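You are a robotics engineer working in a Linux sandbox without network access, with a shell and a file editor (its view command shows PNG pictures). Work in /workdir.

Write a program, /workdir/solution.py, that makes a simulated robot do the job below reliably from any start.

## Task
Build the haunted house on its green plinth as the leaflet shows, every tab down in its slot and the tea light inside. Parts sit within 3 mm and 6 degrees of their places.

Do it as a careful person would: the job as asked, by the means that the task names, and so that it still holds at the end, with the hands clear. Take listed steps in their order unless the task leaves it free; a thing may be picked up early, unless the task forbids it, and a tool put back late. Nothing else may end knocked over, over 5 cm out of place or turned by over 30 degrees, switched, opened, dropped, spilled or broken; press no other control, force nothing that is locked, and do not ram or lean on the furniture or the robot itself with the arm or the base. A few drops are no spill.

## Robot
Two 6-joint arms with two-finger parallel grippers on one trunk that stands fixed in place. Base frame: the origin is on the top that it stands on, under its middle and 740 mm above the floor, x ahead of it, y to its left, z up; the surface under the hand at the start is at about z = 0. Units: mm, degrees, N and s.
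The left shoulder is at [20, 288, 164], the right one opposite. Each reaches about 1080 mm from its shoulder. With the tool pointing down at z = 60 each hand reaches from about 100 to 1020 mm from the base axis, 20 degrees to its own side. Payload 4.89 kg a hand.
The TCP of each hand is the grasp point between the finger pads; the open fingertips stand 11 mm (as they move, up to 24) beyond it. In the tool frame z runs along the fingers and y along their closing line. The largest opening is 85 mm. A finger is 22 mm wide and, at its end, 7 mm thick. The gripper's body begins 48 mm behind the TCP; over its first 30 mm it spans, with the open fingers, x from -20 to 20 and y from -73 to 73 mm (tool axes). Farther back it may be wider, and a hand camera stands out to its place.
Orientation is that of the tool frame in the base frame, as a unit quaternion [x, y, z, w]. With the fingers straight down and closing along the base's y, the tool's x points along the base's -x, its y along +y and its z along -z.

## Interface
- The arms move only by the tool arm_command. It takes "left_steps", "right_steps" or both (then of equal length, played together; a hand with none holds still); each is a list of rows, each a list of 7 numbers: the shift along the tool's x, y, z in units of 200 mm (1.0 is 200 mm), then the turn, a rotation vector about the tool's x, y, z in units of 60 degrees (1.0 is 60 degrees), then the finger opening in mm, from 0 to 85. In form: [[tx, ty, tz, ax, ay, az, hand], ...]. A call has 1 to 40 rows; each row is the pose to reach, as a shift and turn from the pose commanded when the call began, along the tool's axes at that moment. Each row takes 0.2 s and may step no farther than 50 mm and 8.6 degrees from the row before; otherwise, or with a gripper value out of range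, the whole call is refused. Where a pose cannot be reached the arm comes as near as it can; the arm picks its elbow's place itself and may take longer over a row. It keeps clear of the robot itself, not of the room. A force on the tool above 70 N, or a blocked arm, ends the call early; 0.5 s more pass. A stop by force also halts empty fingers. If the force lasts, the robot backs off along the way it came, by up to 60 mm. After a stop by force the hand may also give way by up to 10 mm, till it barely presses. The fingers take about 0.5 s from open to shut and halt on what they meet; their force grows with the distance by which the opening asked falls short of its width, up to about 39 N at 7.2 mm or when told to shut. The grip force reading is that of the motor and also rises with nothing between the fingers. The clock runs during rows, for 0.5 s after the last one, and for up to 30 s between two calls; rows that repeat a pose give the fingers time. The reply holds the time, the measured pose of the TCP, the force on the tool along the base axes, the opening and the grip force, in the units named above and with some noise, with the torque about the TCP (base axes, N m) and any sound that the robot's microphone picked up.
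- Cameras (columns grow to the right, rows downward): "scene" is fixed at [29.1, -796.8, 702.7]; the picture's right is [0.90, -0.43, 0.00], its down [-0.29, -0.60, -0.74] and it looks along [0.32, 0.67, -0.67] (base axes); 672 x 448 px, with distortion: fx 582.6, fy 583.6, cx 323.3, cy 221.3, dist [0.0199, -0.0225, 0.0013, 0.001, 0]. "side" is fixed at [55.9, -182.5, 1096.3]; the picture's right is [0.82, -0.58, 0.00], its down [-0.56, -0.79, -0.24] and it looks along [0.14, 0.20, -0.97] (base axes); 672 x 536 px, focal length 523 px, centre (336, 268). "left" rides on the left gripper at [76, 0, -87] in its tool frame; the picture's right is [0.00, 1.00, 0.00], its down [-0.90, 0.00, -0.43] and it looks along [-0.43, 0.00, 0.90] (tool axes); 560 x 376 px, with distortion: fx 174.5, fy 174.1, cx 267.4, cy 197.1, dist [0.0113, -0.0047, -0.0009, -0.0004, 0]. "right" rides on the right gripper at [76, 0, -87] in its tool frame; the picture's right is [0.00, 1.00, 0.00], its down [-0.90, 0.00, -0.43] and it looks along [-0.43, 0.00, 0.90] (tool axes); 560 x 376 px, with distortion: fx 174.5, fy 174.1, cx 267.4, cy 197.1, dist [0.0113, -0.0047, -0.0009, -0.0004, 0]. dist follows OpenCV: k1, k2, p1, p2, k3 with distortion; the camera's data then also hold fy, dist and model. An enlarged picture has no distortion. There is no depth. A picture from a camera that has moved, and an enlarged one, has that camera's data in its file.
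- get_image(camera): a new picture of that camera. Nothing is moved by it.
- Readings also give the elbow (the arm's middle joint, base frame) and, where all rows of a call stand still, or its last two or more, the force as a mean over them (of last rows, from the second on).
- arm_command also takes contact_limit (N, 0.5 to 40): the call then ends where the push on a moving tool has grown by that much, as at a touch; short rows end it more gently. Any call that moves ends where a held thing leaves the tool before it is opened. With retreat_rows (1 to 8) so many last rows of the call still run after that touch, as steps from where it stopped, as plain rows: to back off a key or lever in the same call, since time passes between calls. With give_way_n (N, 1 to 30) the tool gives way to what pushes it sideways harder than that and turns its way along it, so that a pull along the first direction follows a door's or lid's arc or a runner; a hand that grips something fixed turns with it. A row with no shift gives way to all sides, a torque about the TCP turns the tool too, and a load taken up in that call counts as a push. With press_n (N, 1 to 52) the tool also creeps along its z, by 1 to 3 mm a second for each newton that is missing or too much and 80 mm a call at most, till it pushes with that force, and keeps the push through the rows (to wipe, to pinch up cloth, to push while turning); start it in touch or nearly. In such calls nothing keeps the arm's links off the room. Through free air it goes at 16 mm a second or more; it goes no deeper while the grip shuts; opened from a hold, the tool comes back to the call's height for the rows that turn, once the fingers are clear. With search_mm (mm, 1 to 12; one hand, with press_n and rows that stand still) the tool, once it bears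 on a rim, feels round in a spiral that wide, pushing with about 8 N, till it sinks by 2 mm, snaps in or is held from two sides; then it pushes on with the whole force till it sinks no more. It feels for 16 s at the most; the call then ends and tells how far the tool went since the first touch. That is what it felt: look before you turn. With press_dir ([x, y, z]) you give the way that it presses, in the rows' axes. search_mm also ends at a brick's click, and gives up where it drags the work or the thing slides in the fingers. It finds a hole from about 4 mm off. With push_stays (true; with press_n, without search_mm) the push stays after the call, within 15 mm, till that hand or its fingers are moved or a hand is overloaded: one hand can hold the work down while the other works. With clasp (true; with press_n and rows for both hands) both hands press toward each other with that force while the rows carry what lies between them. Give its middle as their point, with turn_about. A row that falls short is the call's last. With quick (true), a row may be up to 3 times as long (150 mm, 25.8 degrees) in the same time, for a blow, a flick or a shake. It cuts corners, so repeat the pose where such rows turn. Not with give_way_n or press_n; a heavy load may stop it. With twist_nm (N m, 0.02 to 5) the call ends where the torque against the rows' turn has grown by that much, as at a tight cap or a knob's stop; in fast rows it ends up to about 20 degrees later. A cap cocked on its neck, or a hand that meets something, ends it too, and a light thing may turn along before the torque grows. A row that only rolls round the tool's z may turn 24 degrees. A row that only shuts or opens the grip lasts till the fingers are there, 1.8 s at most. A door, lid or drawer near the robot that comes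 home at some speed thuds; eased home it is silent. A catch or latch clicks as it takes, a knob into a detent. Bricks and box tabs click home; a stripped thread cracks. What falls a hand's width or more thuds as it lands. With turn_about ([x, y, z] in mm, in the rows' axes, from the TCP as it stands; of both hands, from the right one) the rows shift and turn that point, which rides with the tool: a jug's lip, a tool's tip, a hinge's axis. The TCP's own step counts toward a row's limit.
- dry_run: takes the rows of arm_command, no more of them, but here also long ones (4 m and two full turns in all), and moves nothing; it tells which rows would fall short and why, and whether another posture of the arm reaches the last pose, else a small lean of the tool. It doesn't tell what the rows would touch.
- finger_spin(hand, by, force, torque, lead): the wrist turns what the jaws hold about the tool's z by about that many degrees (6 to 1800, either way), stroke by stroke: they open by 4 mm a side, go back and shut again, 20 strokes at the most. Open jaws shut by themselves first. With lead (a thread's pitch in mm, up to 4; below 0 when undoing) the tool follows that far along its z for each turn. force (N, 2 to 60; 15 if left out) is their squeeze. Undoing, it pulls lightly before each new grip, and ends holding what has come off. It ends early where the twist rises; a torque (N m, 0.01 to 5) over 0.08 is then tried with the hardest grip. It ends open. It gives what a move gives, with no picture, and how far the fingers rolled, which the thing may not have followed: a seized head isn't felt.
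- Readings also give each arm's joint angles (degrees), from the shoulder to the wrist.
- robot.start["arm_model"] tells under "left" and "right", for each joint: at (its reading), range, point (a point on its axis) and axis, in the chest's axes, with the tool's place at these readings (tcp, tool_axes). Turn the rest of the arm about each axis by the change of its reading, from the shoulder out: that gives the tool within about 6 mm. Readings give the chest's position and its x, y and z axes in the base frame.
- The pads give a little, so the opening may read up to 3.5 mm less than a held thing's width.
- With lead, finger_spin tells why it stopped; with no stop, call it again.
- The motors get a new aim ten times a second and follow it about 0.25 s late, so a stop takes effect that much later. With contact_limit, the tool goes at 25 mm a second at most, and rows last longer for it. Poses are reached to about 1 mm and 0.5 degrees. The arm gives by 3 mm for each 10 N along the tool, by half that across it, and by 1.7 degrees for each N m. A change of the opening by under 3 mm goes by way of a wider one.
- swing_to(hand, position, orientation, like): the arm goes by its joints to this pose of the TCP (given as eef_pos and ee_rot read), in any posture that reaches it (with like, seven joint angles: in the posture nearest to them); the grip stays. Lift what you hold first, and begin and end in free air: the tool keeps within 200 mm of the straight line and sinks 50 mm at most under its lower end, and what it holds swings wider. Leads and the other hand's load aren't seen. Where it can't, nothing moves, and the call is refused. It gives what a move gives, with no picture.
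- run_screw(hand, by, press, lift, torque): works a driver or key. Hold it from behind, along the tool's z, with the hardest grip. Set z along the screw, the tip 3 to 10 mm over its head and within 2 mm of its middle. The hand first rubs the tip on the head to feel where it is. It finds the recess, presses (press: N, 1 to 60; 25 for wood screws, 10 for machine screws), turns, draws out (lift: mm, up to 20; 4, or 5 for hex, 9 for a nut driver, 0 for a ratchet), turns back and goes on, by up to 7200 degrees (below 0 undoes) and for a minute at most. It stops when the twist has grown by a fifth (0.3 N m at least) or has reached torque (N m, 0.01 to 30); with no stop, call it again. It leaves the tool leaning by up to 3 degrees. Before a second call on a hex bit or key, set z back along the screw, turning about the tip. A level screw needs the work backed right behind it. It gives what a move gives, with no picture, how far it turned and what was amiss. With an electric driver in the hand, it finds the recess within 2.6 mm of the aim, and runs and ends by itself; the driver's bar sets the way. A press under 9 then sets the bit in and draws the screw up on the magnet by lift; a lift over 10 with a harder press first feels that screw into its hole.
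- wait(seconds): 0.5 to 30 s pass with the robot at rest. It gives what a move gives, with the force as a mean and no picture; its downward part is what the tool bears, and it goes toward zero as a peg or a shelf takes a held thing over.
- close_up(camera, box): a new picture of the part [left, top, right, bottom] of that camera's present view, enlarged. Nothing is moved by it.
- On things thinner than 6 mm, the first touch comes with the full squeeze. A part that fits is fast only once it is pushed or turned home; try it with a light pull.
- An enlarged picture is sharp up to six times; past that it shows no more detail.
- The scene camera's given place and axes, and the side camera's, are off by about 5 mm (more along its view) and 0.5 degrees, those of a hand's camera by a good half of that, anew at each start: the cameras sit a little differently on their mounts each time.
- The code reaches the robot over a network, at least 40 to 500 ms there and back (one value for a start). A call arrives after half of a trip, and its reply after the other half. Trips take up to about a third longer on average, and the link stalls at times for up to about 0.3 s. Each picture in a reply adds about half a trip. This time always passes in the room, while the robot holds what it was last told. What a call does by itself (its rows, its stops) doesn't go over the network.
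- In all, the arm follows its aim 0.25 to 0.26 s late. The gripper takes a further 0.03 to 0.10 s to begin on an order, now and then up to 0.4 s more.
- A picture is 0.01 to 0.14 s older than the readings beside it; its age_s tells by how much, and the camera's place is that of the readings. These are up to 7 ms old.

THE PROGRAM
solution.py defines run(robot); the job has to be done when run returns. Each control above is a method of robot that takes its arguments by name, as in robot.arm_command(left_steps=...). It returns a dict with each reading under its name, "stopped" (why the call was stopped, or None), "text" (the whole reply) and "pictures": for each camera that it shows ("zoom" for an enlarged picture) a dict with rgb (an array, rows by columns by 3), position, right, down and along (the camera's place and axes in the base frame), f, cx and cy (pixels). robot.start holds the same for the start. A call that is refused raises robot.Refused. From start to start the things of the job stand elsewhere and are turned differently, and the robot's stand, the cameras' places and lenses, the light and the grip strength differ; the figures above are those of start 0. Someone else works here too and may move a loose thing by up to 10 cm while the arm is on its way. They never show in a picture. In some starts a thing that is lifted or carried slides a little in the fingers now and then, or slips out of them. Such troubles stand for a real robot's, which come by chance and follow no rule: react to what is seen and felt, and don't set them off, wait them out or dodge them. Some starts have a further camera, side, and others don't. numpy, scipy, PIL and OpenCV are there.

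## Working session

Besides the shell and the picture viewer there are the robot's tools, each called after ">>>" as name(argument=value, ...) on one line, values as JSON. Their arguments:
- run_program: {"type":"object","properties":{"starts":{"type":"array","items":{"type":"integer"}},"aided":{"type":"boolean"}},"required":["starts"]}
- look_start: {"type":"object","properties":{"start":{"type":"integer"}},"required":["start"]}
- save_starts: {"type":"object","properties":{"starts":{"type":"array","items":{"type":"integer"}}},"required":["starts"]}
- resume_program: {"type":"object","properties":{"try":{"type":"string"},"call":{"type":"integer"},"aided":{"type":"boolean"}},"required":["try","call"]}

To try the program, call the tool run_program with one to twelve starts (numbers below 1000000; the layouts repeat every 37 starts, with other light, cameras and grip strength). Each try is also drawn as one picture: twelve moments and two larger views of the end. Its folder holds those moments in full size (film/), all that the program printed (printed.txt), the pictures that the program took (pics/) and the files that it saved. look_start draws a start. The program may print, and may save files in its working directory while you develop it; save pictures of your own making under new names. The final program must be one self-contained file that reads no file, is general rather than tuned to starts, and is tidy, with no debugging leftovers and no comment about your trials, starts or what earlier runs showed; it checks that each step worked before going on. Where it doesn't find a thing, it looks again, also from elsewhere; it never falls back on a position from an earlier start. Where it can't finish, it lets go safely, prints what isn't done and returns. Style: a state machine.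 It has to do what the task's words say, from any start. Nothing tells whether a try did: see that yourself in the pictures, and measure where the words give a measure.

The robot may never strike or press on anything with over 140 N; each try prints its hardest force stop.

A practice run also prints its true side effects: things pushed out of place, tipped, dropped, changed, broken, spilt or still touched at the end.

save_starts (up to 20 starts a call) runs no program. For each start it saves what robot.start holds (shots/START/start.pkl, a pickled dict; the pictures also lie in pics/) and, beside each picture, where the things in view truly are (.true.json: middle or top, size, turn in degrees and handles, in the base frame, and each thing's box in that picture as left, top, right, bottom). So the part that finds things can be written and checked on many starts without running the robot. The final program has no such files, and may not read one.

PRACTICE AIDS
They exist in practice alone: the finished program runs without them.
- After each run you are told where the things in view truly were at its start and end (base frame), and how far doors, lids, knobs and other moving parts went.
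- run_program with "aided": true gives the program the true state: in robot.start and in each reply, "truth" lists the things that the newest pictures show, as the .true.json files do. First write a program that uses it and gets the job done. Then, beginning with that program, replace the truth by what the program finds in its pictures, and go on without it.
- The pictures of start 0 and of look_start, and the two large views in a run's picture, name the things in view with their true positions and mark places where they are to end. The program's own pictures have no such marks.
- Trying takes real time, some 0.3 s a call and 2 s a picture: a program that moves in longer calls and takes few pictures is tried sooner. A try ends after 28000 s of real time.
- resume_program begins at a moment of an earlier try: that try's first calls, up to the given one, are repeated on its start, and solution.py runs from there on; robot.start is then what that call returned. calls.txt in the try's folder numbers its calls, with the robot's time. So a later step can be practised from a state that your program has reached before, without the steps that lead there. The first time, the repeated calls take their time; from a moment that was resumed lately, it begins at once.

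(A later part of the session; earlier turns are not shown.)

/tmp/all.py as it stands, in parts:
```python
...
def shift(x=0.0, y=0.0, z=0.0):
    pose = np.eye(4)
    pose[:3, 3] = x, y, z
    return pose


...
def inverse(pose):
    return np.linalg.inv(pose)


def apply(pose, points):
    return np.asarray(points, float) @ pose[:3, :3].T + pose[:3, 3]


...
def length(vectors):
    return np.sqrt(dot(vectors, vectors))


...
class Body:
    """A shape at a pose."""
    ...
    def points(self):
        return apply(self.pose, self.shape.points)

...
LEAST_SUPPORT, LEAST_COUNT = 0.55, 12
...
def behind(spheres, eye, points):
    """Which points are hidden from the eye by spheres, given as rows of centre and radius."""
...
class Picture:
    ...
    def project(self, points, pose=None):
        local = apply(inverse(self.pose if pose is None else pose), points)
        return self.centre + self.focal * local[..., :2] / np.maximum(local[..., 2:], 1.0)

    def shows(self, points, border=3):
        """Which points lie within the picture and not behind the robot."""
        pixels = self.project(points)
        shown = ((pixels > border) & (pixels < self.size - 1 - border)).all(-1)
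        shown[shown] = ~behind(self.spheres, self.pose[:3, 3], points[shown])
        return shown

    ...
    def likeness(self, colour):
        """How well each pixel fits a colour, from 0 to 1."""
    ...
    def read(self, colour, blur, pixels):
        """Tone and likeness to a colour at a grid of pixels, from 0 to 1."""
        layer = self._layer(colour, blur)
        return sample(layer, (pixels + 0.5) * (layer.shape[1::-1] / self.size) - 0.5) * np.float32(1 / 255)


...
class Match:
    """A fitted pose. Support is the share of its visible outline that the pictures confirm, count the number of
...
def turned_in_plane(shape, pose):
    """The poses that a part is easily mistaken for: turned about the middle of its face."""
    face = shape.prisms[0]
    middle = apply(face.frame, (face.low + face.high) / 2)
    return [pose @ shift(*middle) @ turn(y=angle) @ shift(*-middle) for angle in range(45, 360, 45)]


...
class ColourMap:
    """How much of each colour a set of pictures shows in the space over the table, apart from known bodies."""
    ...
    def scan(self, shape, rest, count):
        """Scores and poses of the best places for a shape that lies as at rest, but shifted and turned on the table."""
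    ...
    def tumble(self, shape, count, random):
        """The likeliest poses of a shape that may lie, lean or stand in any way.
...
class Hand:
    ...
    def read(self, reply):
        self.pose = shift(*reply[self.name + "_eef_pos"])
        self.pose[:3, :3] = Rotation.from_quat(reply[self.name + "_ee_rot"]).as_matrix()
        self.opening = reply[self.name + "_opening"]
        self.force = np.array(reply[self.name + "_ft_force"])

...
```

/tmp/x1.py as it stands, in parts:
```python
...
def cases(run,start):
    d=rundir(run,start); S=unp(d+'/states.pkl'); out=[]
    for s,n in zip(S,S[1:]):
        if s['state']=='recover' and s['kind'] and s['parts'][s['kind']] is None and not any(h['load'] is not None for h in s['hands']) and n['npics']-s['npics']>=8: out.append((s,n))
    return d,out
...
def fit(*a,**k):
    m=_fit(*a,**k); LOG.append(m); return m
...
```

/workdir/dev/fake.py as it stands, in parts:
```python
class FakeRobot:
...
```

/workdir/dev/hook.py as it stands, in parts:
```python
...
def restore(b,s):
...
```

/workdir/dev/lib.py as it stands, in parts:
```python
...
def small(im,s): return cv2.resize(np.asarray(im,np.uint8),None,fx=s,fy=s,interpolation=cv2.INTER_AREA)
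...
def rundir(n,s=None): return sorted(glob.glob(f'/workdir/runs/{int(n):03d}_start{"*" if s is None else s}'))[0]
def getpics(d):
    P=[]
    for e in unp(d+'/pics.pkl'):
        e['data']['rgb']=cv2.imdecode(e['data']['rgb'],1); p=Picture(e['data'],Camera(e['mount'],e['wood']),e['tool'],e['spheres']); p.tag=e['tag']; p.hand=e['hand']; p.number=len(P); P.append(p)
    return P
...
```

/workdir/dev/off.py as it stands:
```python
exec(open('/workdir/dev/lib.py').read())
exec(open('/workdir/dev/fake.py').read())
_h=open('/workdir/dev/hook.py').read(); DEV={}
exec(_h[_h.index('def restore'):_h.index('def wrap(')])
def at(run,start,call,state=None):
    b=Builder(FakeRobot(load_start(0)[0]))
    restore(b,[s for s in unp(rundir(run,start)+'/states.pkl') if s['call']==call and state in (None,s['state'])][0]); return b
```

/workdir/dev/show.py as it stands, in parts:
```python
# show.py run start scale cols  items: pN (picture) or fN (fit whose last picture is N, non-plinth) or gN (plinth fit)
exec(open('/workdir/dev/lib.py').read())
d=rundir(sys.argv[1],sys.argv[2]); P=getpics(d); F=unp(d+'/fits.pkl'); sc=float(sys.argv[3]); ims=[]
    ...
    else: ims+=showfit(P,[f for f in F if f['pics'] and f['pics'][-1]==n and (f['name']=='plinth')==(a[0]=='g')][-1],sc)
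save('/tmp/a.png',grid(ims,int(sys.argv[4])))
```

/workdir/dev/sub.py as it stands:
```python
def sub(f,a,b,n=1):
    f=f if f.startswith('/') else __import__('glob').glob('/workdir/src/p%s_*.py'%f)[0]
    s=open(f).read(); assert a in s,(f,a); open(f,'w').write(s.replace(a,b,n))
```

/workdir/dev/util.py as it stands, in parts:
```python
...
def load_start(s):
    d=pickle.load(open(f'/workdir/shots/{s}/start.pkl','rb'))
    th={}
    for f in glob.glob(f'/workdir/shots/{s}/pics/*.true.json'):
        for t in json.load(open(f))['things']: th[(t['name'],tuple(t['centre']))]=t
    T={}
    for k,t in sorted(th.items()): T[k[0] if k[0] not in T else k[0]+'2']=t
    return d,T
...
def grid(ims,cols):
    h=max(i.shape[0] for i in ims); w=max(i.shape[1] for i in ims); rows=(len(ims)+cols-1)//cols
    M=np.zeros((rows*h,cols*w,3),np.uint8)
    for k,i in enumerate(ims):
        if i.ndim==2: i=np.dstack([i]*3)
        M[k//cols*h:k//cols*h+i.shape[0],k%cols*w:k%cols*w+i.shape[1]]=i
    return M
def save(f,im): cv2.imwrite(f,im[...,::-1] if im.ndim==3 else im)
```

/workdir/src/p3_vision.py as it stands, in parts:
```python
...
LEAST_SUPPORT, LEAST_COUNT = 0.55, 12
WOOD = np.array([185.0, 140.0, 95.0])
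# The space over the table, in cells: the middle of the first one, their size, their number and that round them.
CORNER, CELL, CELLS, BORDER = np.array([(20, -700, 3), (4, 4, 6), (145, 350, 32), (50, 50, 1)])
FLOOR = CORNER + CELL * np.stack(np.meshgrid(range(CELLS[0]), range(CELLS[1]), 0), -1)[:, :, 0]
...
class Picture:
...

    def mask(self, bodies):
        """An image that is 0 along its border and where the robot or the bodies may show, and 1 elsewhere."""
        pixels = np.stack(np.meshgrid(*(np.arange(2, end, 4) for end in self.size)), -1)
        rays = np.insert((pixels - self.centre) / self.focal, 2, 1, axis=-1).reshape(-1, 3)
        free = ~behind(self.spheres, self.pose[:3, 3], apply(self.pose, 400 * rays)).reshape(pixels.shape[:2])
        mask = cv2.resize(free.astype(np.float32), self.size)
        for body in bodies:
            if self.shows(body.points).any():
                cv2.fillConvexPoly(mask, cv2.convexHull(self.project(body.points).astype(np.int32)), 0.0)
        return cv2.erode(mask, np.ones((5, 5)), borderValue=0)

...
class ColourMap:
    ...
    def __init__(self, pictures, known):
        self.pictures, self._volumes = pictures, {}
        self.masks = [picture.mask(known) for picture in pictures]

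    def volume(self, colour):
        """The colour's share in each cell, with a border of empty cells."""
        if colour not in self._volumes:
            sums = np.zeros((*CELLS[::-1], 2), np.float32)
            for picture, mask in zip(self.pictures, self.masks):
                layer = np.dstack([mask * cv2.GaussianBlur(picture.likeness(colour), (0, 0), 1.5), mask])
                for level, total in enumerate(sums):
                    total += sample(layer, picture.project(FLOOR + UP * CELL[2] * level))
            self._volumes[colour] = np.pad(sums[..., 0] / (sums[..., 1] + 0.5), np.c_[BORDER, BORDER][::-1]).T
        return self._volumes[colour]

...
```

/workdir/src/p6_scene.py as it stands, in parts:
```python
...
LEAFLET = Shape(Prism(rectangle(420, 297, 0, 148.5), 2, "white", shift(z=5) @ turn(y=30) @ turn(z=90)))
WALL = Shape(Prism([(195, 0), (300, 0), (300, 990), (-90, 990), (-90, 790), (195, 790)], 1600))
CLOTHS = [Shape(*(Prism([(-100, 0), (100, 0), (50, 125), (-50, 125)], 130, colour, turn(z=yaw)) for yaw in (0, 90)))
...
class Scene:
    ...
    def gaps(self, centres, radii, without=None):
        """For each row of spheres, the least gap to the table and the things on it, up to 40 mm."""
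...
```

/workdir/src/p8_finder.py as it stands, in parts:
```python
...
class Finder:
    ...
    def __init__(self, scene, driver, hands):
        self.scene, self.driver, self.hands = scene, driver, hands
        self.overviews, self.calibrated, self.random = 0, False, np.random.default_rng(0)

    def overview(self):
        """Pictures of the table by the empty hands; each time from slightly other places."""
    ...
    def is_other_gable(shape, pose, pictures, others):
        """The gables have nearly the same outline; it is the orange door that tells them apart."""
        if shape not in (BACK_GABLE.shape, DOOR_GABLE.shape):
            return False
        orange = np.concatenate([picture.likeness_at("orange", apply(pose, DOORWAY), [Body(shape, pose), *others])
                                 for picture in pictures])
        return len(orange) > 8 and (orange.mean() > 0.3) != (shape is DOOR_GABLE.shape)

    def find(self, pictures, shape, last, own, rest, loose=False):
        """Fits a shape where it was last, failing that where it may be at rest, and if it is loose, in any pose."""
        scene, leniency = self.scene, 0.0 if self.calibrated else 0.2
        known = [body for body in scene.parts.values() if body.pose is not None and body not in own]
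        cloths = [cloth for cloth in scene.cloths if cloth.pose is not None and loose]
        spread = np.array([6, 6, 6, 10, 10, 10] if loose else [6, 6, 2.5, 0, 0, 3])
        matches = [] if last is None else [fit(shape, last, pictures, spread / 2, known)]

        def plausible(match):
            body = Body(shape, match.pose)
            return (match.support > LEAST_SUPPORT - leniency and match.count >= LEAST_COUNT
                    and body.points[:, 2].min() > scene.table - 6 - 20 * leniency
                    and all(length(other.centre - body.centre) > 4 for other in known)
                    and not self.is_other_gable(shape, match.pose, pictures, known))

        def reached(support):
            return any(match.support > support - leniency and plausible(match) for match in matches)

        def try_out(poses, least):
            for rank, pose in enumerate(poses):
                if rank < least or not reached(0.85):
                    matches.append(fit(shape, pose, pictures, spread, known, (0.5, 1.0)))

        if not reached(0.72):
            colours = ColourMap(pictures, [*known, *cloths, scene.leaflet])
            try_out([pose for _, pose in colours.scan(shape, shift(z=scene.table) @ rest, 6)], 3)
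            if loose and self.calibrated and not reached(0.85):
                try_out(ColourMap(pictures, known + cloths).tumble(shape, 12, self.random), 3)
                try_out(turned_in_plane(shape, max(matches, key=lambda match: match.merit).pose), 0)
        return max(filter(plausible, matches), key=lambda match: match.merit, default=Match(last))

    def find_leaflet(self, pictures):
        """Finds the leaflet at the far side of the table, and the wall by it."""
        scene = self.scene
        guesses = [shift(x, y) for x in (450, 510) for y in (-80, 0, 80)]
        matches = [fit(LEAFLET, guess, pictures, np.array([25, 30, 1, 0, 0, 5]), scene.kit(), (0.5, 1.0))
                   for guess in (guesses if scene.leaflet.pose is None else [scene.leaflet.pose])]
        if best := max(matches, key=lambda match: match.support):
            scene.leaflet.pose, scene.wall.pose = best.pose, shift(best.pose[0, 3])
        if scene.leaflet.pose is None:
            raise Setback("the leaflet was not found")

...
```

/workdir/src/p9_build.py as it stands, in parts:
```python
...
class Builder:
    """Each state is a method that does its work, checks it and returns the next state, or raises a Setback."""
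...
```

>>> run_program(starts=[12,14,17,18])

```text
start 12: the program ran to its end; ended at 1825 s after 584 calls; force stops 0; side effects: none; picture: runs/027_start12/film.png
truly, at the start (base frame, mm): house plinth middle [274.0, 13.0, 15.0], turned 8.0 degrees; back gable middle [310.0, 400.0, 67.0], turned -90.0 degrees; side wall middle [236.0, 400.0, 44.0], turned -90.0 degrees; door gable middle [310.0, 280.0, 67.0], turned -90.0 degrees; bare tree middle [314.0, -305.0, 54.0], turned -91.0 degrees; ghost figure middle [313.0, -388.0, 41.0], turned -91.0 degrees; gravestone middle [239.0, -389.0, 32.0], turned -91.0 degrees; picket fence middle [240.0, -307.0, 27.0], turned -91.0 degrees; side wall middle [236.0, 280.0, 44.0], turned -90.0 degrees; battery tea light middle [397.0, 236.0, 18.0], turned -7.0 degrees; house roof middle [141.0, -242.0, 40.0], turned -85.0 degrees; purple t-shirt middle [482.0, -405.0, 36.0], its own corners (two of the hem, then the upper outer ends) [[483.0, -325.0, 2.0], [493.0, -397.0, 2.0], [390.0, -452.0, 1.0], [565.0, -350.0, 1.0]], the middle of its top edge [469.0, -487.0, 5.0], 19% lying open; haunted house leaflet middle [611.0, -34.0, 133.0], turned -85.0 degrees; orange t-shirt middle [478.0, 425.0, 36.0], its own corners (two of the hem, then the upper outer ends) [[477.0, 346.0, 2.0], [467.0, 418.0, 2.0], [570.0, 472.0, 1.0], [395.0, 370.0, 1.0]], the middle of its top edge [491.0, 507.0, 5.0], 20% lying open; figure holder middle [277.0, -269.0, 8.0], turned -91.0 degrees
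truly, at the end (base frame, mm): house plinth middle [274.0, 13.0, 15.0], turned 8.0 degrees; back gable middle [244.0, 71.0, 75.0], turned -172.0 degrees; side wall middle [291.0, 40.0, 52.0], turned -83.0 degrees; door gable middle [254.0, -3.0, 75.0], turned 8.0 degrees; bare tree middle [309.0, -305.0, 54.0], turned -91.0 degrees; ghost figure middle [435.0, -360.0, 32.0], turned 40.0 degrees; gravestone middle [239.0, -389.0, 32.0], turned -90.0 degrees; picket fence middle [239.0, -307.0, 27.0], turned -91.0 degrees; side wall middle [207.0, 28.0, 52.0], turned -82.0 degrees; battery tea light middle [249.0, 33.0, 42.0], turned -1.0 degrees; house roof middle [249.0, 34.0, 123.0], turned 8.0 degrees; purple t-shirt middle [484.0, -406.0, 35.0], its own corners (two of the hem, then the upper outer ends) [[483.0, -325.0, 2.0], [493.0, -398.0, 2.0], [390.0, -452.0, 1.0], [565.0, -350.0, 1.0]], the middle of its top edge [469.0, -488.0, 5.0], 19% lying open; orange t-shirt middle [478.0, 425.0, 36.0], its own corners (two of the hem, then the upper outer ends) [[477.0, 346.0, 2.0], [467.0, 418.0, 2.0], [570.0, 472.0, 1.0], [395.0, 370.0, 1.0]], the middle of its top edge [491.0, 507.0, 5.0], 20% lying open; figure holder middle [277.0, -269.0, 8.0], turned -91.0 degrees; wall holder middle [273.0, 300.0, 8.0], turned -90.0 degrees; haunted house leaflet middle [611.0, -34.0, 133.0], turned -85.0 degrees
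Not done: ghost, tree, fence, gravestone (it was not found).
setbacks: ['pick tea light: it is no longer where it was', 'carry roof: it slipped out of the fingers', 'carry ghost: it slipped out of the fingers', 'locate ghost: it was not found', 'locate ghost: it was not found', 'locate ghost: it was not found', 'locate ghost: it was not found', 'locate ghost: it was not found', 'locate ghost: it was not found', 'locate ghost: it was not found']

start 14: the program ran to its end; ended at 1603 s after 579 calls; force stops 0; side effects: none; picture: runs/027_start14/film.png
truly, at the start (base frame, mm): house plinth middle [374.0, 28.0, 15.0], turned 1.0 degrees; back gable middle [313.0, 398.0, 67.0], turned -92.0 degrees; side wall middle [239.0, 400.0, 44.0], turned -92.0 degrees; door gable middle [309.0, 278.0, 67.0], turned -92.0 degrees; bare tree middle [306.0, -305.0, 54.0], turned -91.0 degrees; ghost figure middle [305.0, -388.0, 41.0], turned -91.0 degrees; gravestone middle [231.0, -390.0, 32.0], turned -91.0 degrees; picket fence middle [232.0, -308.0, 27.0], turned -91.0 degrees; side wall middle [235.0, 280.0, 44.0], turned -92.0 degrees; battery tea light middle [148.0, 21.0, 18.0], turned -113.0 degrees; house roof middle [340.0, -175.0, 48.0], turned 134.0 degrees; haunted house leaflet middle [619.0, 51.0, 133.0], turned -90.0 degrees; purple t-shirt middle [482.0, -405.0, 36.0], its own corners (two of the hem, then the upper outer ends) [[483.0, -325.0, 2.0], [493.0, -397.0, 2.0], [390.0, -452.0, 1.0], [565.0, -350.0, 1.0]], the middle of its top edge [469.0, -487.0, 5.0], 19% lying open; orange t-shirt middle [478.0, 425.0, 36.0], its own corners (two of the hem, then the upper outer ends) [[477.0, 346.0, 2.0], [467.0, 418.0, 2.0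], [570.0, 472.0, 1.0], [395.0, 370.0, 1.0]], the middle of its top edge [491.0, 507.0, 5.0], 20% lying open; wall holder middle [273.0, 299.0, 8.0], turned -92.0 degrees
truly, at the end (base frame, mm): house plinth middle [374.0, 28.0, 15.0], turned 1.0 degrees; back gable middle [352.0, 90.0, 75.0], turned -179.0 degrees; side wall middle [394.0, 53.0, 52.0], turned -90.0 degrees; door gable middle [352.0, 14.0, 75.0], turned 1.0 degrees; bare tree middle [301.0, -305.0, 54.0], turned -91.0 degrees; ghost figure middle [310.0, -334.0, 40.0], turned -94.0 degrees; gravestone middle [229.0, -389.0, 32.0], turned -91.0 degrees; picket fence middle [231.0, -307.0, 27.0], turned -91.0 degrees; side wall middle [309.0, 52.0, 52.0], turned -89.0 degrees; battery tea light middle [353.0, 51.0, 42.0], turned -91.0 degrees; house roof middle [352.0, 52.0, 123.0], turned 1.0 degrees; purple t-shirt middle [482.0, -405.0, 36.0], its own corners (two of the hem, then the upper outer ends) [[483.0, -325.0, 2.0], [493.0, -397.0, 2.0], [390.0, -452.0, 1.0], [565.0, -350.0, 1.0]], the middle of its top edge [469.0, -487.0, 5.0], 19% lying open; orange t-shirt middle [478.0, 425.0, 36.0], its own corners (two of the hem, then the upper outer ends) [[477.0, 346.0, 2.0], [467.0, 418.0, 2.0], [570.0, 472.0, 1.0], [395.0, 370.0, 1.0]], the middle of its top edge [491.0, 507.0, 5.0], 20% lying open; wall holder middle [272.0, 299.0, 8.0], turned -91.0 degrees; figure holder middle [268.0, -270.0, 8.0], turned -91.0 degrees; haunted house leaflet middle [619.0, 51.0, 133.0], turned -90.0 degrees
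Not done: ghost, tree, fence, gravestone (it was not found).
setbacks: ['carry roof: it slipped out of the fingers', 'carry ghost: it slipped out of the fingers', 'locate ghost: it was not found', 'locate ghost: it was not found', 'locate ghost: it was not found', 'locate ghost: it was not found', 'locate ghost: it was not found', 'locate ghost: it was not found', 'locate ghost: it was not found']

start 17: the program ran to its end; ended at 1601 s after 593 calls; force stops 0; side effects: none; picture: runs/027_start17/film.png
truly, at the start (base frame, mm): house plinth middle [327.0, 19.0, 15.0], turned -82.0 degrees; back gable middle [310.0, 400.0, 67.0], turned -90.0 degrees; side wall middle [236.0, 400.0, 44.0], turned -90.0 degrees; door gable middle [310.0, 280.0, 67.0], turned -90.0 degrees; bare tree middle [310.0, -315.0, 54.0], turned -90.0 degrees; ghost figure middle [310.0, -398.0, 41.0], turned -90.0 degrees; gravestone middle [236.0, -400.0, 32.0], turned -90.0 degrees; picket fence middle [236.0, -318.0, 27.0], turned -90.0 degrees; side wall middle [236.0, 280.0, 44.0], turned -90.0 degrees; battery tea light middle [404.0, 224.0, 18.0], turned -36.0 degrees; house roof middle [304.0, -174.0, 48.0], turned 4.0 degrees; purple t-shirt middle [482.0, -405.0, 36.0], its own corners (two of the hem, then the upper outer ends) [[482.0, -325.0, 2.0], [493.0, -398.0, 2.0], [390.0, -452.0, 1.0], [565.0, -350.0, 1.0]], the middle of its top edge [469.0, -487.0, 5.0], 19% lying open; orange t-shirt middle [478.0, 425.0, 36.0], its own corners (two of the hem, then the upper outer ends) [[478.0, 345.0, 2.0], [467.0, 418.0, 2.0], [570.0, 472.0, 1.0], [395.0, 370.0, 1.0]], the middle of its top edge [491.0, 507.0, 5.0], 20% lying open; haunted house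 leaflet middle [612.0, -47.0, 133.0], turned -90.0 degrees
truly, at the end (base frame, mm): house plinth middle [327.0, 19.0, 15.0], turned -82.0 degrees; back gable middle [385.0, 50.0, 75.0], turned 98.0 degrees; side wall middle [353.0, 2.0, 52.0], turned -171.0 degrees; door gable middle [311.0, 39.0, 75.0], turned -82.0 degrees; bare tree middle [310.0, -315.0, 54.0], turned -90.0 degrees; ghost figure middle [406.0, -451.0, 20.0], turned 37.0 degrees; gravestone middle [236.0, -400.0, 32.0], turned -90.0 degrees; picket fence middle [236.0, -318.0, 27.0], turned -90.0 degrees; side wall middle [342.0, 86.0, 52.0], turned 8.0 degrees; battery tea light middle [347.0, 44.0, 42.0], turned -56.0 degrees; house roof middle [347.0, 44.0, 123.0], turned -82.0 degrees; purple t-shirt middle [482.0, -406.0, 34.0], its own corners (two of the hem, then the upper outer ends) [[482.0, -325.0, 2.0], [493.0, -398.0, 2.0], [390.0, -452.0, 1.0], [565.0, -350.0, 1.0]], the middle of its top edge [469.0, -489.0, 5.0], 20% lying open; orange t-shirt middle [478.0, 425.0, 36.0], its own corners (two of the hem, then the upper outer ends) [[478.0, 345.0, 2.0], [467.0, 418.0, 2.0], [570.0, 472.0, 1.0], [395.0, 370.0, 1.0]], the middle of its top edge [491.0, 507.0, 5.0], 20% lying open; figure holder middle [273.0, -280.0, 8.0], turned -90.0 degrees; wall holder middle [273.0, 300.0, 8.0], turned -90.0 degrees; haunted house leaflet middle [612.0, -47.0, 133.0], turned -90.0 degrees
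Not done: ghost, tree, fence, gravestone (no grasp has room).
setbacks: ['carry roof: it slipped out of the fingers', 'carry ghost: it slipped out of the fingers', 'locate ghost: it was not found', 'pick ghost: the fingers did not get hold of it', 'pick ghost: the fingers did not get hold of it', 'locate ghost: it was not found', 'pick ghost: no grasp has room', 'pick ghost: no grasp has room', 'pick ghost: no grasp has room']

start 18: the program ran to its end; ended at 1760 s after 580 calls; force stops 0; side effects: none; picture: runs/027_start18/film.png
truly, at the start (base frame, mm): house plinth middle [360.0, 43.0, 15.0], turned -4.0 degrees; back gable middle [310.0, 400.0, 67.0], turned -90.0 degrees; side wall middle [236.0, 400.0, 44.0], turned -90.0 degrees; door gable middle [310.0, 280.0, 67.0], turned -90.0 degrees; bare tree middle [310.0, -315.0, 54.0], turned -90.0 degrees; ghost figure middle [310.0, -398.0, 41.0], turned -90.0 degrees; gravestone middle [236.0, -400.0, 32.0], turned -90.0 degrees; picket fence middle [236.0, -318.0, 27.0], turned -90.0 degrees; side wall middle [236.0, 280.0, 44.0], turned -90.0 degrees; battery tea light middle [397.0, 282.0, 18.0], turned 48.0 degrees; house roof middle [177.0, -188.0, 48.0], turned 17.0 degrees; purple t-shirt middle [482.0, -405.0, 36.0], its own corners (two of the hem, then the upper outer ends) [[483.0, -325.0, 2.0], [493.0, -397.0, 2.0], [390.0, -452.0, 1.0], [565.0, -350.0, 1.0]], the middle of its top edge [469.0, -487.0, 5.0], 19% lying open; haunted house leaflet middle [605.0, 9.0, 133.0], turned -85.0 degrees; orange t-shirt middle [478.0, 425.0, 36.0], its own corners (two of the hem, then the upper outer ends) [[477.0, 346.0, 2.0], [467.0, 418.0, 2.0], [570.0, 472.0, 1.0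], [395.0, 370.0, 1.0]], the middle of its top edge [491.0, 507.0, 5.0], 20% lying open; wall holder middle [273.0, 300.0, 8.0], turned -90.0 degrees
truly, at the end (base frame, mm): house plinth middle [360.0, 43.0, 15.0], turned -4.0 degrees; back gable middle [343.0, 105.0, 75.0], turned 176.0 degrees; side wall middle [382.0, 66.0, 52.0], turned -94.0 degrees; door gable middle [337.0, 31.0, 75.0], turned -4.0 degrees; bare tree middle [311.0, -315.0, 54.0], turned -90.0 degrees; ghost figure middle [653.0, -300.0, 24.0], turned -3.0 degrees; gravestone middle [237.0, -400.0, 32.0], turned -90.0 degrees; picket fence middle [237.0, -318.0, 27.0], turned -90.0 degrees; side wall middle [298.0, 72.0, 52.0], turned -93.0 degrees; battery tea light middle [340.0, 68.0, 42.0], turned -17.0 degrees; house roof middle [340.0, 69.0, 123.0], turned 176.0 degrees; purple t-shirt middle [482.0, -405.0, 36.0], its own corners (two of the hem, then the upper outer ends) [[483.0, -325.0, 2.0], [493.0, -397.0, 2.0], [390.0, -452.0, 1.0], [565.0, -350.0, 1.0]], the middle of its top edge [469.0, -487.0, 5.0], 19% lying open; orange t-shirt middle [478.0, 425.0, 36.0], its own corners (two of the hem, then the upper outer ends) [[477.0, 346.0, 2.0], [467.0, 418.0, 2.0], [570.0, 472.0, 1.0], [395.0, 370.0, 1.0]], the middle of its top edge [491.0, 507.0, 5.0], 20% lying open; figure holder middle [274.0, -280.0, 8.0], turned -90.0 degrees; wall holder middle [273.0, 300.0, 8.0], turned -90.0 degrees; haunted house leaflet middle [605.0, 9.0, 133.0], turned -85.0 degrees
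Not done: ghost, tree, fence, gravestone (it was not found).
setbacks: ['carry roof: it slipped out of the fingers', 'carry ghost: it slipped out of the fingers', 'locate ghost: it was not found', 'pick ghost: the fingers did not get hold of it', 'locate ghost: it was not found', 'locate ghost: it was not found', 'locate ghost: it was not found', 'locate ghost: it was not found', 'locate ghost: it was not found']
```

```bash
cd /workdir && for s in 12 14 17 18; do echo == $s; grep "DROP\|find ghost\|picking.*\|SETBACK\|fit ghost" runs/027_start$s/log.txt | awk '/DROP/{n++} n>=2' | cut -c1-175 | head -14; grep -B6 "DROP" runs/027_start$s/log.txt | grep picking | tail -1 | cut -c1-170; done
```

```text
== 12
  949 c354   DEV DROP at [ 319.5 -323.4  252.4]
  950 c355   SETBACK it slipped out of the fingers
 1006 c380     find ghost 107-115 sup 0.00/0.00 n0  28.4s
 1052 c388   SETBACK it was not found
 1100 c405     find ghost 119-124 sup 0.00/0.00 n0  31.5s
 1150 c412   SETBACK it was not found
 1198 c429     find ghost 128-133 sup 0.00/0.00 n0  33.9s
 1253 c437   SETBACK it was not found
 1295 c452     find ghost 137-142 sup 0.00/0.00 n0  28.0s
 1341 c460   SETBACK it was not found
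 1389 c477     find ghost 146-151 sup 0.71/0.52 n196 at [ 563.8 -257.5   17.6] yaw -146.2 tilt 80.3  22.5s
 1455 c489     fit ghost [155, 156] sup 0.20/0.12 n266 at [ 586.7 -266.7   16. ] yaw -140.8 tilt 83.0 d [-2.8 -0.5  0.5 -2.   3.2 -2.4]
 1455 c489   SETBACK it was not found
 1505 c508     find ghost 157-162 sup 0.55/0.32 n378 at [ 564.1 -250.8   27.6] yaw 128.1 tilt 80.3 moved 52.0 36.5s
  918 c341   picking right direct cost 0.5 w5 o23 d34 tcp [-0.   0.  52.9] along [ 0.  0. -1.] at [ 313. -388.   69.] lean 0 1.9s
== 14
  833 c351   DEV DROP at [ 320.2 -346.8  255.9]
  834 c352   SETBACK it slipped out of the fingers
  886 c377     find ghost 98-106 sup 0.00/0.00 n0  37.2s
  930 c384   SETBACK it was not found
  966 c398     find ghost 110-115 sup 0.85/0.61 n288 at [420.3 -13.1 152.7] yaw -87.8 tilt 144.3  23.6s
 1025 c410     fit ghost [119, 120] sup 0.20/0.14 n273 at [401.4 -10.  169.3] yaw -83.4 tilt 142.7 d [-4.8  5.7  0.8  1.6 -0.2 -5.3]
 1025 c410   SETBACK it was not found
 1065 c427     find ghost 121-126 sup 0.94/0.79 n239 at [426.6  -8.  157.2] yaw -85.4 tilt 144.6 moved 8.9 0.7s
 1120 c440     fit ghost [130, 131] sup 0.15/0.10 n274 at [412.5 -14.3 177.1] yaw -86.7 tilt 147.5 d [ 3.1  0.3  0.  -3.1 -0.8  2.1]
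 1120 c440   SETBACK it was not found
 1162 c458     find ghost 132-137 sup 0.00/0.00 n0 at [426.6  -8.  157.2] yaw -85.4 tilt 144.6 moved 0.0 28.1s
 1220 c470     fit ghost [141, 142] sup 0.43/0.36 n245 at [398.2 -11.8 168.6] yaw -84.9 tilt 141.1 d [ 0.3 16.9 -0.8  3.4 -0.8 -0.1]
 1220 c470   SETBACK it was not found
 1253 c485     find ghost 143-148 sup 0.84/0.63 n273 at [420.1  -6.4 153.1] yaw -84.5 tilt 142.8 moved 8.2 0.9s
  802 c337   picking right direct cost 0.5 w5 o23 d34 tcp [-0.   0.  52.9] along [ 0.  0. -1.] at [ 305. -388.   70.] lean 0 1.6s
== 17
  728 c320   DEV DROP at [ 313.5 -331.7  255.1]
  730 c321   SETBACK it slipped out of the fingers
  775 c345     find ghost 91-99 sup 0.76/0.48 n614 at [515.5  74.8  24.5] yaw -114.6 tilt 113.0  35.5s
  837 c356     fit ghost [103, 104] sup 0.47/0.29 n257 at [512.8  97.6  35.8] yaw -110.4 tilt 114.0 d [ 1.6  0.4 -0.5 -0.8 -0.9 -1.6]
  837 c356   SETBACK it was not found
  874 c372     find ghost 105-110 sup 0.74/0.42 n661 at [516.   74.1  22.8] yaw 62.5 tilt 67.4 moved 51.4 38.7s
  937 c384     fit ghost [114, 115] sup 0.71/0.46 n276 at [513.8  50.7  16. ] yaw 43.4 tilt 70.7 d [ -3.6   3.4   1.   -4.9   1.7 -10.7]
  937 c384   picking right direct cost 4.0 w5 o23 d27 tcp [16.3  0.  50.6] along [-0.87  0.   -0.5 ] at [500.  92.  47.] lean 25 1.8s
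  951 c389     fit ghost [116] sup 0.93/0.82 n120 at [513.6  50.9  15.9] yaw -136.4 tilt 70.7 d [-0.1 -0.3  0.3 -0.1 -0.1  0.3]
  964 c398   SETBACK the fingers did not get hold of it
 1019 c424     find ghost 117-125 sup 0.66/0.37 n803 at [512.   76.6  17.2] yaw 29.9 tilt 76.1 moved 5.6 49.4s
 1077 c435     fit ghost [129, 130] sup 0.55/0.30 n270 at [508.8  53.1  17.5] yaw 11.8 tilt 84.3 d [-8.5  2.7  3.  -2.   8.8 -9.1]
 1077 c435   picking left direct cost 5.1 w5 o23 d20 tcp [-22.4   0.   54.1] along [ 0.87  0.   -0.5 ] at [490. 104.  40.] lean 45 1.7s
 1092 c440     fit ghost [131] sup 0.89/0.81 n130 at [509.   53.5  17.3] yaw 11.2 tilt 84.5 d [ 0.3  0.   0.4  0.   0.3 -0.6]
  711 c311   picking right direct cost 0.4 w5 o23 d34 tcp [-0.   0.  52.9] along [ 0.  0. -1.] at [ 310. -398.   70.] lean 0 1.2s
== 18
  848 c325   DEV DROP at [ 349.7 -264.   254. ]
  850 c326   SETBACK it slipped out of the fingers
  911 c352     find ghost 91-99 sup 0.64/0.35 n453 at [ 560.  -202.9   33.7] yaw -174.8 tilt 171.0  38.2s
  975 c365     fit ghost [103, 104] sup 0.41/0.41 n261 at [ 556.7 -204.6   59.1] yaw -152.5 tilt 165.7 d [ -0.5  -1.8  -0.7 -16.6   5.6 -21.8]
  975 c365   SETBACK it was not found
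 1011 c379     find ghost 105-110 sup 0.63/0.37 n224 at [ 576.2 -264.9  165.8] yaw -0.5 tilt 90.0 moved 139.7 23.7s
 1079 c392     fit ghost [114, 115] sup 0.57/0.35 n256 at [ 574.5 -291.5  166.8] yaw -0.5 tilt 90.3 d [-1.8  0.3 -1.6 -0.5 -0.  -1.6]
 1079 c392   picking right indirect cost 4.7 w5 o23 d34 tcp [-8.9  0.  11. ] along [1. 0. 0.] at [ 568. -280.  173.] lean 45 6.3s
 1092 c396     fit ghost [116] sup 0.82/0.68 n121 at [ 574.2 -291.5  166.5] yaw -0.6 tilt 90.3 d [0.  0.5 0.  0.1 0.1 0.1]
 1108 c405   SETBACK the fingers did not get hold of it
 1172 c431     find ghost 117-125 sup 0.57/0.32 n177 at [454.7  17.4 127.3] yaw -2.4 tilt 95.1 moved 312.2 23.2s
 1236 c443     fit ghost [129, 130] sup 0.20/0.10 n275 at [451.6  -3.9 132.6] yaw -10.3 tilt 90.8 d [ 2.7 -2.   3.   0.9  4.9  2.7]
 1236 c443   SETBACK it was not found
 1276 c459     find ghost 131-136 sup 0.56/0.36 n157 at [573.6 -84.1 111.3] yaw 14.2 tilt 60.2 moved 164.9 25.1s
  821 c313   picking right direct cost 0.4 w5 o23 d34 tcp [-0.   0.  52.9] along [ 0.  0. -1.] at [ 310. -398.   69.] lean 0 2.0s
```

```bash
cd /workdir && export OMP_NUM_THREADS=1 && python3 - <<'E'
exec(open('dev/lib.py').read())
ims=[]
for s,ns in ((12,(107,109,113,114)),(14,(98,100,104,105)),(17,(91,95,97,116)),(18,(91,93,97,116))):
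    P=getpics(rundir(27,s))
    for n in ns:
        im=(255*(P[n].rgb/255)**.7).astype(np.uint8).copy(); cv2.putText(im,f'{s}:{n}',(3,24),0,.8,(255,255,0),2); ims.append(small(im,.55))
save('/tmp/a.png',grid(ims,4))
E
```

```text
(no output)
```

View /tmp/a.png

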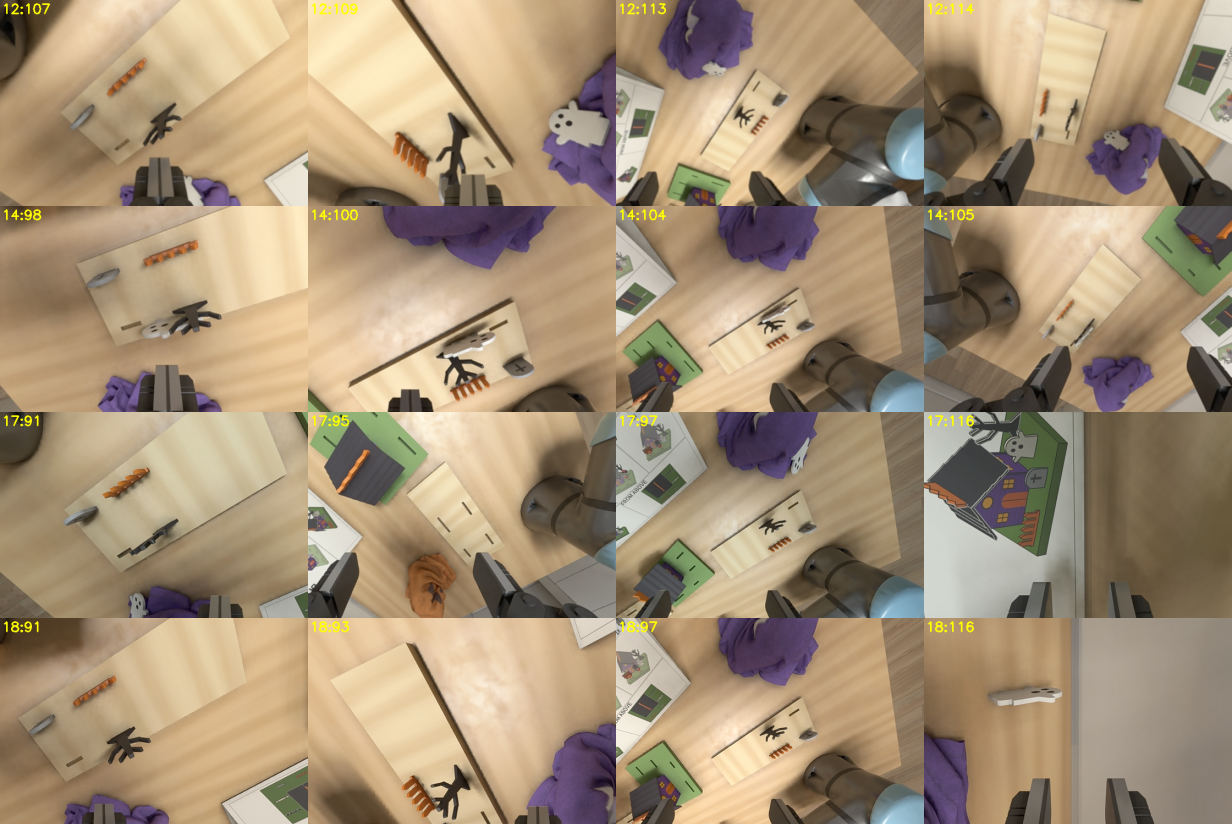

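```bash
cd /workdir && python3 - <<'E'
exec(open('dev/sub.py').read())
sub('3','(145, 350, 32)','(175, 350, 32)')
sub('3','''    def mask(self, bodies):
        """An image that is 0 along its border and where the robot or the bodies may show, and 1 elsewhere."""
        pixels = np.stack(np.meshgrid(*(np.arange(2, end, 4) for end in self.size)), -1)
        rays = np.insert((pixels - self.centre) / self.focal, 2, 1, axis=-1).reshape(-1, 3)
        free = ~behind(self.spheres, self.pose[:3, 3], apply(self.pose, 400 * rays)).reshape(pixels.shape[:2])
        mask = cv2.resize(free.astype(np.float32), self.size)
        for body in bodies:
''','''    @functools.cached_property
    def past_robot(self):
        pixels = np.stack(np.meshgrid(*(np.arange(2, end, 4) for end in self.size)), -1)
        rays = np.insert((pixels - self.centre) / self.focal, 2, 1, axis=-1).reshape(-1, 3)
        return ~behind(self.spheres, self.pose[:3, 3], apply(self.pose, 400 * rays)).reshape(pixels.shape[:2])

    def mask(self, bodies):
        """An image that is 0 along its border and where the robot or the bodies may show, and 1 elsewhere."""
        mask = cv2.resize(self.past_robot.astype(np.float32), self.size)
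        for body in bodies:
''')
sub('3','''        self.pictures, self._volumes = pictures, {}
        self.masks = [picture.mask(known) for picture in pictures]
''','''        self.pictures, self.known, self._volumes = pictures, known, {}
''')
sub('3','''        """The colour's share in each cell, with a border of empty cells."""
''','''        """The colour's share in each cell, with a border of empty cells.

        Where a known body may show, a pixel counts only if it has the colour and the body has not."""
''')
sub('3','''            for picture, mask in zip(self.pictures, self.masks):
                layer = np.dstack([mask * cv2.GaussianBlur(picture.likeness(colour), (0, 0), 1.5), mask])
''','''            alike = [body for body in self.known if set(body.shape.colours) & {colour, *MISTAKEN_FOR.get(colour, ())}]
            for picture in self.pictures:
                shown = picture.mask(alike) * cv2.GaussianBlur(picture.likeness(colour), (0, 0), 1.5)
                layer = np.dstack([shown, np.maximum(shown, picture.mask(self.known))])
''')
sub('3','WOOD = np.array','MISTAKEN_FOR = {"white": ["grey"], "grey": ["white", "dark"], "dark": ["grey", "purple"], "orange": ["purple"]}\nWOOD = np.array')
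s=open('src/p8_finder.py').read(); i=s.index('    def find(self'); j=s.index('    def find_leaflet')
s=s[:i]+'''    def find(self, pictures, shape, last, own, rest, loose=False):
        """Fits a shape where it was last, failing that where it may be at rest, and if it is loose, in any pose."""
        scene, leniency, matches = self.scene, 0.0 if self.calibrated else 0.2, []
        known = [body for body in scene.parts.values() if body.pose is not None and body not in own]
        spread = np.array([6, 6, 6, 10, 10, 10] if loose else [6, 6, 2.5, 0, 0, 3])

        def plausible(match):
            body = Body(shape, match.pose)
            return (match.support > LEAST_SUPPORT - leniency and match.count >= LEAST_COUNT
                    and body.points[:, 2].min() > scene.table - 6 - 20 * leniency
                    and (not loose or scene.gaps(body.points, 0.0, own[0]) < 8 + 40 * leniency)
                    and all(length(other.centre - body.centre) > 4 for other in known)
                    and not self.is_other_gable(shape, match.pose, pictures, known))

        def reached(support):
            return any(match.support > support - leniency and plausible(match) for match in matches)

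        def try_out(poses, least):
            for rank, pose in enumerate(poses):
                if rank < least or not reached(0.85):
                    match = fit(shape, pose, pictures, spread / (1 + (pose is last)), known, (0.35, 0.7, 1.0))
                    centre = apply(match.pose, shape.centre)
                    match.support -= 0.1 * sum(length(centre - place) < 25 for place in self.doubted if loose)
                    matches.append(match)

        try_out([] if last is None else [last], 1)
        if not reached(0.72):
            cloths = [cloth for cloth in scene.cloths if cloth.pose is not None and loose]
            colours = ColourMap(pictures, [*known, *cloths, scene.leaflet])
            try_out([pose for _, pose in colours.scan(shape, shift(z=scene.table) @ rest, 6)], 3)
            if loose and self.calibrated and not reached(0.85):
                try_out(colours.tumble(shape, 12, self.random), 3)
                try_out(turned_in_plane(shape, max(matches, key=lambda match: match.merit).pose), 0)
        return max(filter(plausible, matches), key=lambda match: match.merit, default=Match(last))

'''+s[j:]
open('src/p8_finder.py','w').write(s)
sub('8','''np.random.default_rng(0)
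''','''np.random.default_rng(0)
        self.doubted = []  # places where a loose part seemed to be, but could not be had
''')
s=open('/tmp/x1.py').read().replace(">=8: out",">=6: out"); open('/tmp/x1.py','w').write(s)
E
export OMP_NUM_THREADS=1; sed -i "s#save('/tmp/a.png'#save('/tmp/a%s.png'%sys.argv[1][3:5]#" /tmp/x1.py; python3 /tmp/x1.py 27:12:1:2 27:14:1:2 > /tmp/o1 2>&1 & python3 /tmp/x1.py 27:17:1 27:18:1 26:39 > /tmp/o2 2>&1; wait; cat /tmp/o1 /tmp/o2
```

```text
27:12:1:2 ghost 31/16 22/13 30/17 26/14 33/19 42/22 88/53 38/19 50/26 ->0.88 29 s
    at [ 436. -360.   32.] tilt 139
27:12:1:2 ghost 50/31 29/15 28/17 34/20 46/29 36/21 48/29 50/31 46/29 88/52 ->0.89 15 s
    at [ 435. -360.   33.] tilt 140
27:14:1:2 ghost 44/23 43/20 33/18 41/20 29/15 39/20 31/19 41/20 23/15 18/8 46/34 49/24 39/18 62/40 46/48 43/24 62/41 53/30 67/39 66/38 66/41 72/50 65/38 62/37 64/41 ->0.72 27 s
    at [ 693. -333.   45.] tilt 86
27:14:1:2 ghost 20/9 25/14 27/15 18/10 16/9 12/7 68/41 67/41 23/20 44/50 44/24 75/39 51/37 65/41 25/14 17/7 43/50 34/17 76/39 68/34 79/35 69/32 77/37 72/38 70/39 ->0.77 18 s
    at [ 704. -412.   34.] tilt 121
27:17:1 ghost 88/69 49/27 47/27 ->0.89 12 s
    at [ 406. -451.   20.] tilt 83
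27:18:1 ghost 29/14 31/14 31/14 25/12 31/14 22/12 83/38 72/50 84/42 30/20 29/19 30/21 23/10 74/37 33/25 76/49 36/14 45/46 85/39 ->0.84 23 s
    at [ 702. -364.   36.] tilt 86
26:39 left side wall 35/20 39/22 33/17 40/23 38/20 40/21 92/65 93/65 43/29 ->0.93 19 s
    at [233. 323.  50.] tilt 89
26:39 door gable 41/21 45/22 36/20 39/20 33/18 36/23 95/67 95/67 95/67 ->0.96 33 s
    at [226. -11.  56.] tilt 86
26:39 door gable 44/24 47/26 58/36 40/21 34/19 48/25 94/64 56/35 51/26 ->0.94 22 s
    at [225. -11.  55.] tilt 85
26:39 door gable 42/24 34/21 35/18 33/20 34/23 44/28 92/70 93/71 92/70 ->0.93 20 s
    at [225. -11.  55.] tilt 85
26:39 door gable 46/24 51/31 38/21 43/25 34/18 36/18 93/70 93/70 93/70 ->0.93 25 s
    at [226. -11.  55.] tilt 85
26:39 door gable 45/23 47/27 42/22 38/20 56/34 37/21 89/62 88/62 56/29 ->0.90 21 s
    at [226. -11.  55.] tilt 85
26:39 door gable 40/21 39/20 48/28 34/18 37/23 40/20 92/69 92/69 92/69 ->0.92 21 s
    at [226. -11.  55.] tilt 85
26:39 door gable 36/18 46/25 39/21 37/18 40/21 27/16 95/69 95/69 95/69 ->0.96 24 s
    at [225. -12.  55.] tilt 86
26:39 door gable 46/24 46/25 41/21 58/34 42/21 36/18 94/62 94/63 60/31 ->0.94 21 s
    at [225. -11.  55.] tilt 85
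```

```bash
cd /workdir && python3 - <<'E'
exec(open('dev/sub.py').read())
sub('3','''            if self.shows(body.points).any():
                cv2.fillConvexPoly(mask, cv2.convexHull(self.project(body.points).astype(np.int32)), 0.0)
''','''            ahead = body.points[apply(inverse(self.pose), body.points)[:, 2] > 30]
            if len(ahead):
                cv2.fillConvexPoly(mask, cv2.convexHull(self.project(ahead).astype(np.int32)), 0.0)
''')
sub('6','(195, 790)], 1600))','(195, 790)], 1600, "white"))')
sub('8','[*known, *cloths, scene.leaflet]','[*known, *cloths, scene.leaflet, scene.wall]')
E
cat > /tmp/x8.py <<'E'
exec(open('/tmp/x1.py').read().split('ims=[]')[0])
ims=[]
for start,ns in ((14,(0,1,2,6)),(18,(0,5,6,8))):
    d,C=cases(27,start); P=getpics(d); s,n=C[1]; b=Builder(FakeRobot(load_start(0)[0])); restore(b,s); pics=P[s['npics']:n['npics']]; sc=b.scene
    known=[x for x in sc.parts.values() if x.pose is not None]+[sc.leaflet,sc.wall]+sc.cloths
    for k in ns:
        p=pics[k]; im=p.rgb*(.35+.65*p.mask(known))[...,None]; im[...,2]=np.maximum(im[...,2],255*p.likeness('white')); ims.append(small(np.clip(im,0,255),.55))
save('/tmp/a.png',grid(ims,4))
E
export OMP_NUM_THREADS=1; python3 /tmp/x1.py 27:14:1:2 > /tmp/o1 2>&1 & python3 /tmp/x1.py 27:18:1:2 > /tmp/o2 2>&1; wait; cat /tmp/o1 /tmp/o2; python3 /tmp/x8.py
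```

```text
27:14:1:2 ghost 44/23 43/20 33/18 41/20 29/15 39/20 40/25 41/23 55/51 21/11 69/42 30/13 20/10 47/27 22/12 47/64 37/18 45/26 57/69 61/72 53/66 64/58 55/68 60/71 53/65 ->0.69 34 s
    at [ 669. -160.   23.] tilt 85
27:14:1:2 ghost 20/9 25/14 27/15 18/10 16/9 12/7 68/41 67/41 30/16 62/37 30/26 55/51 57/50 70/44 8/5 67/40 34/22 67/40 66/40 67/39 67/38 66/41 75/46 68/46 65/43 ->0.75 27 s
    at [ 311. -334.   41.] tilt 79
Traceback (most recent call last):
  File "/tmp/x1.py", line 13, in <module>
    for s,n in ([C[k] for k in which] if which else C):
                 ~^^^
IndexError: list index out of range
```

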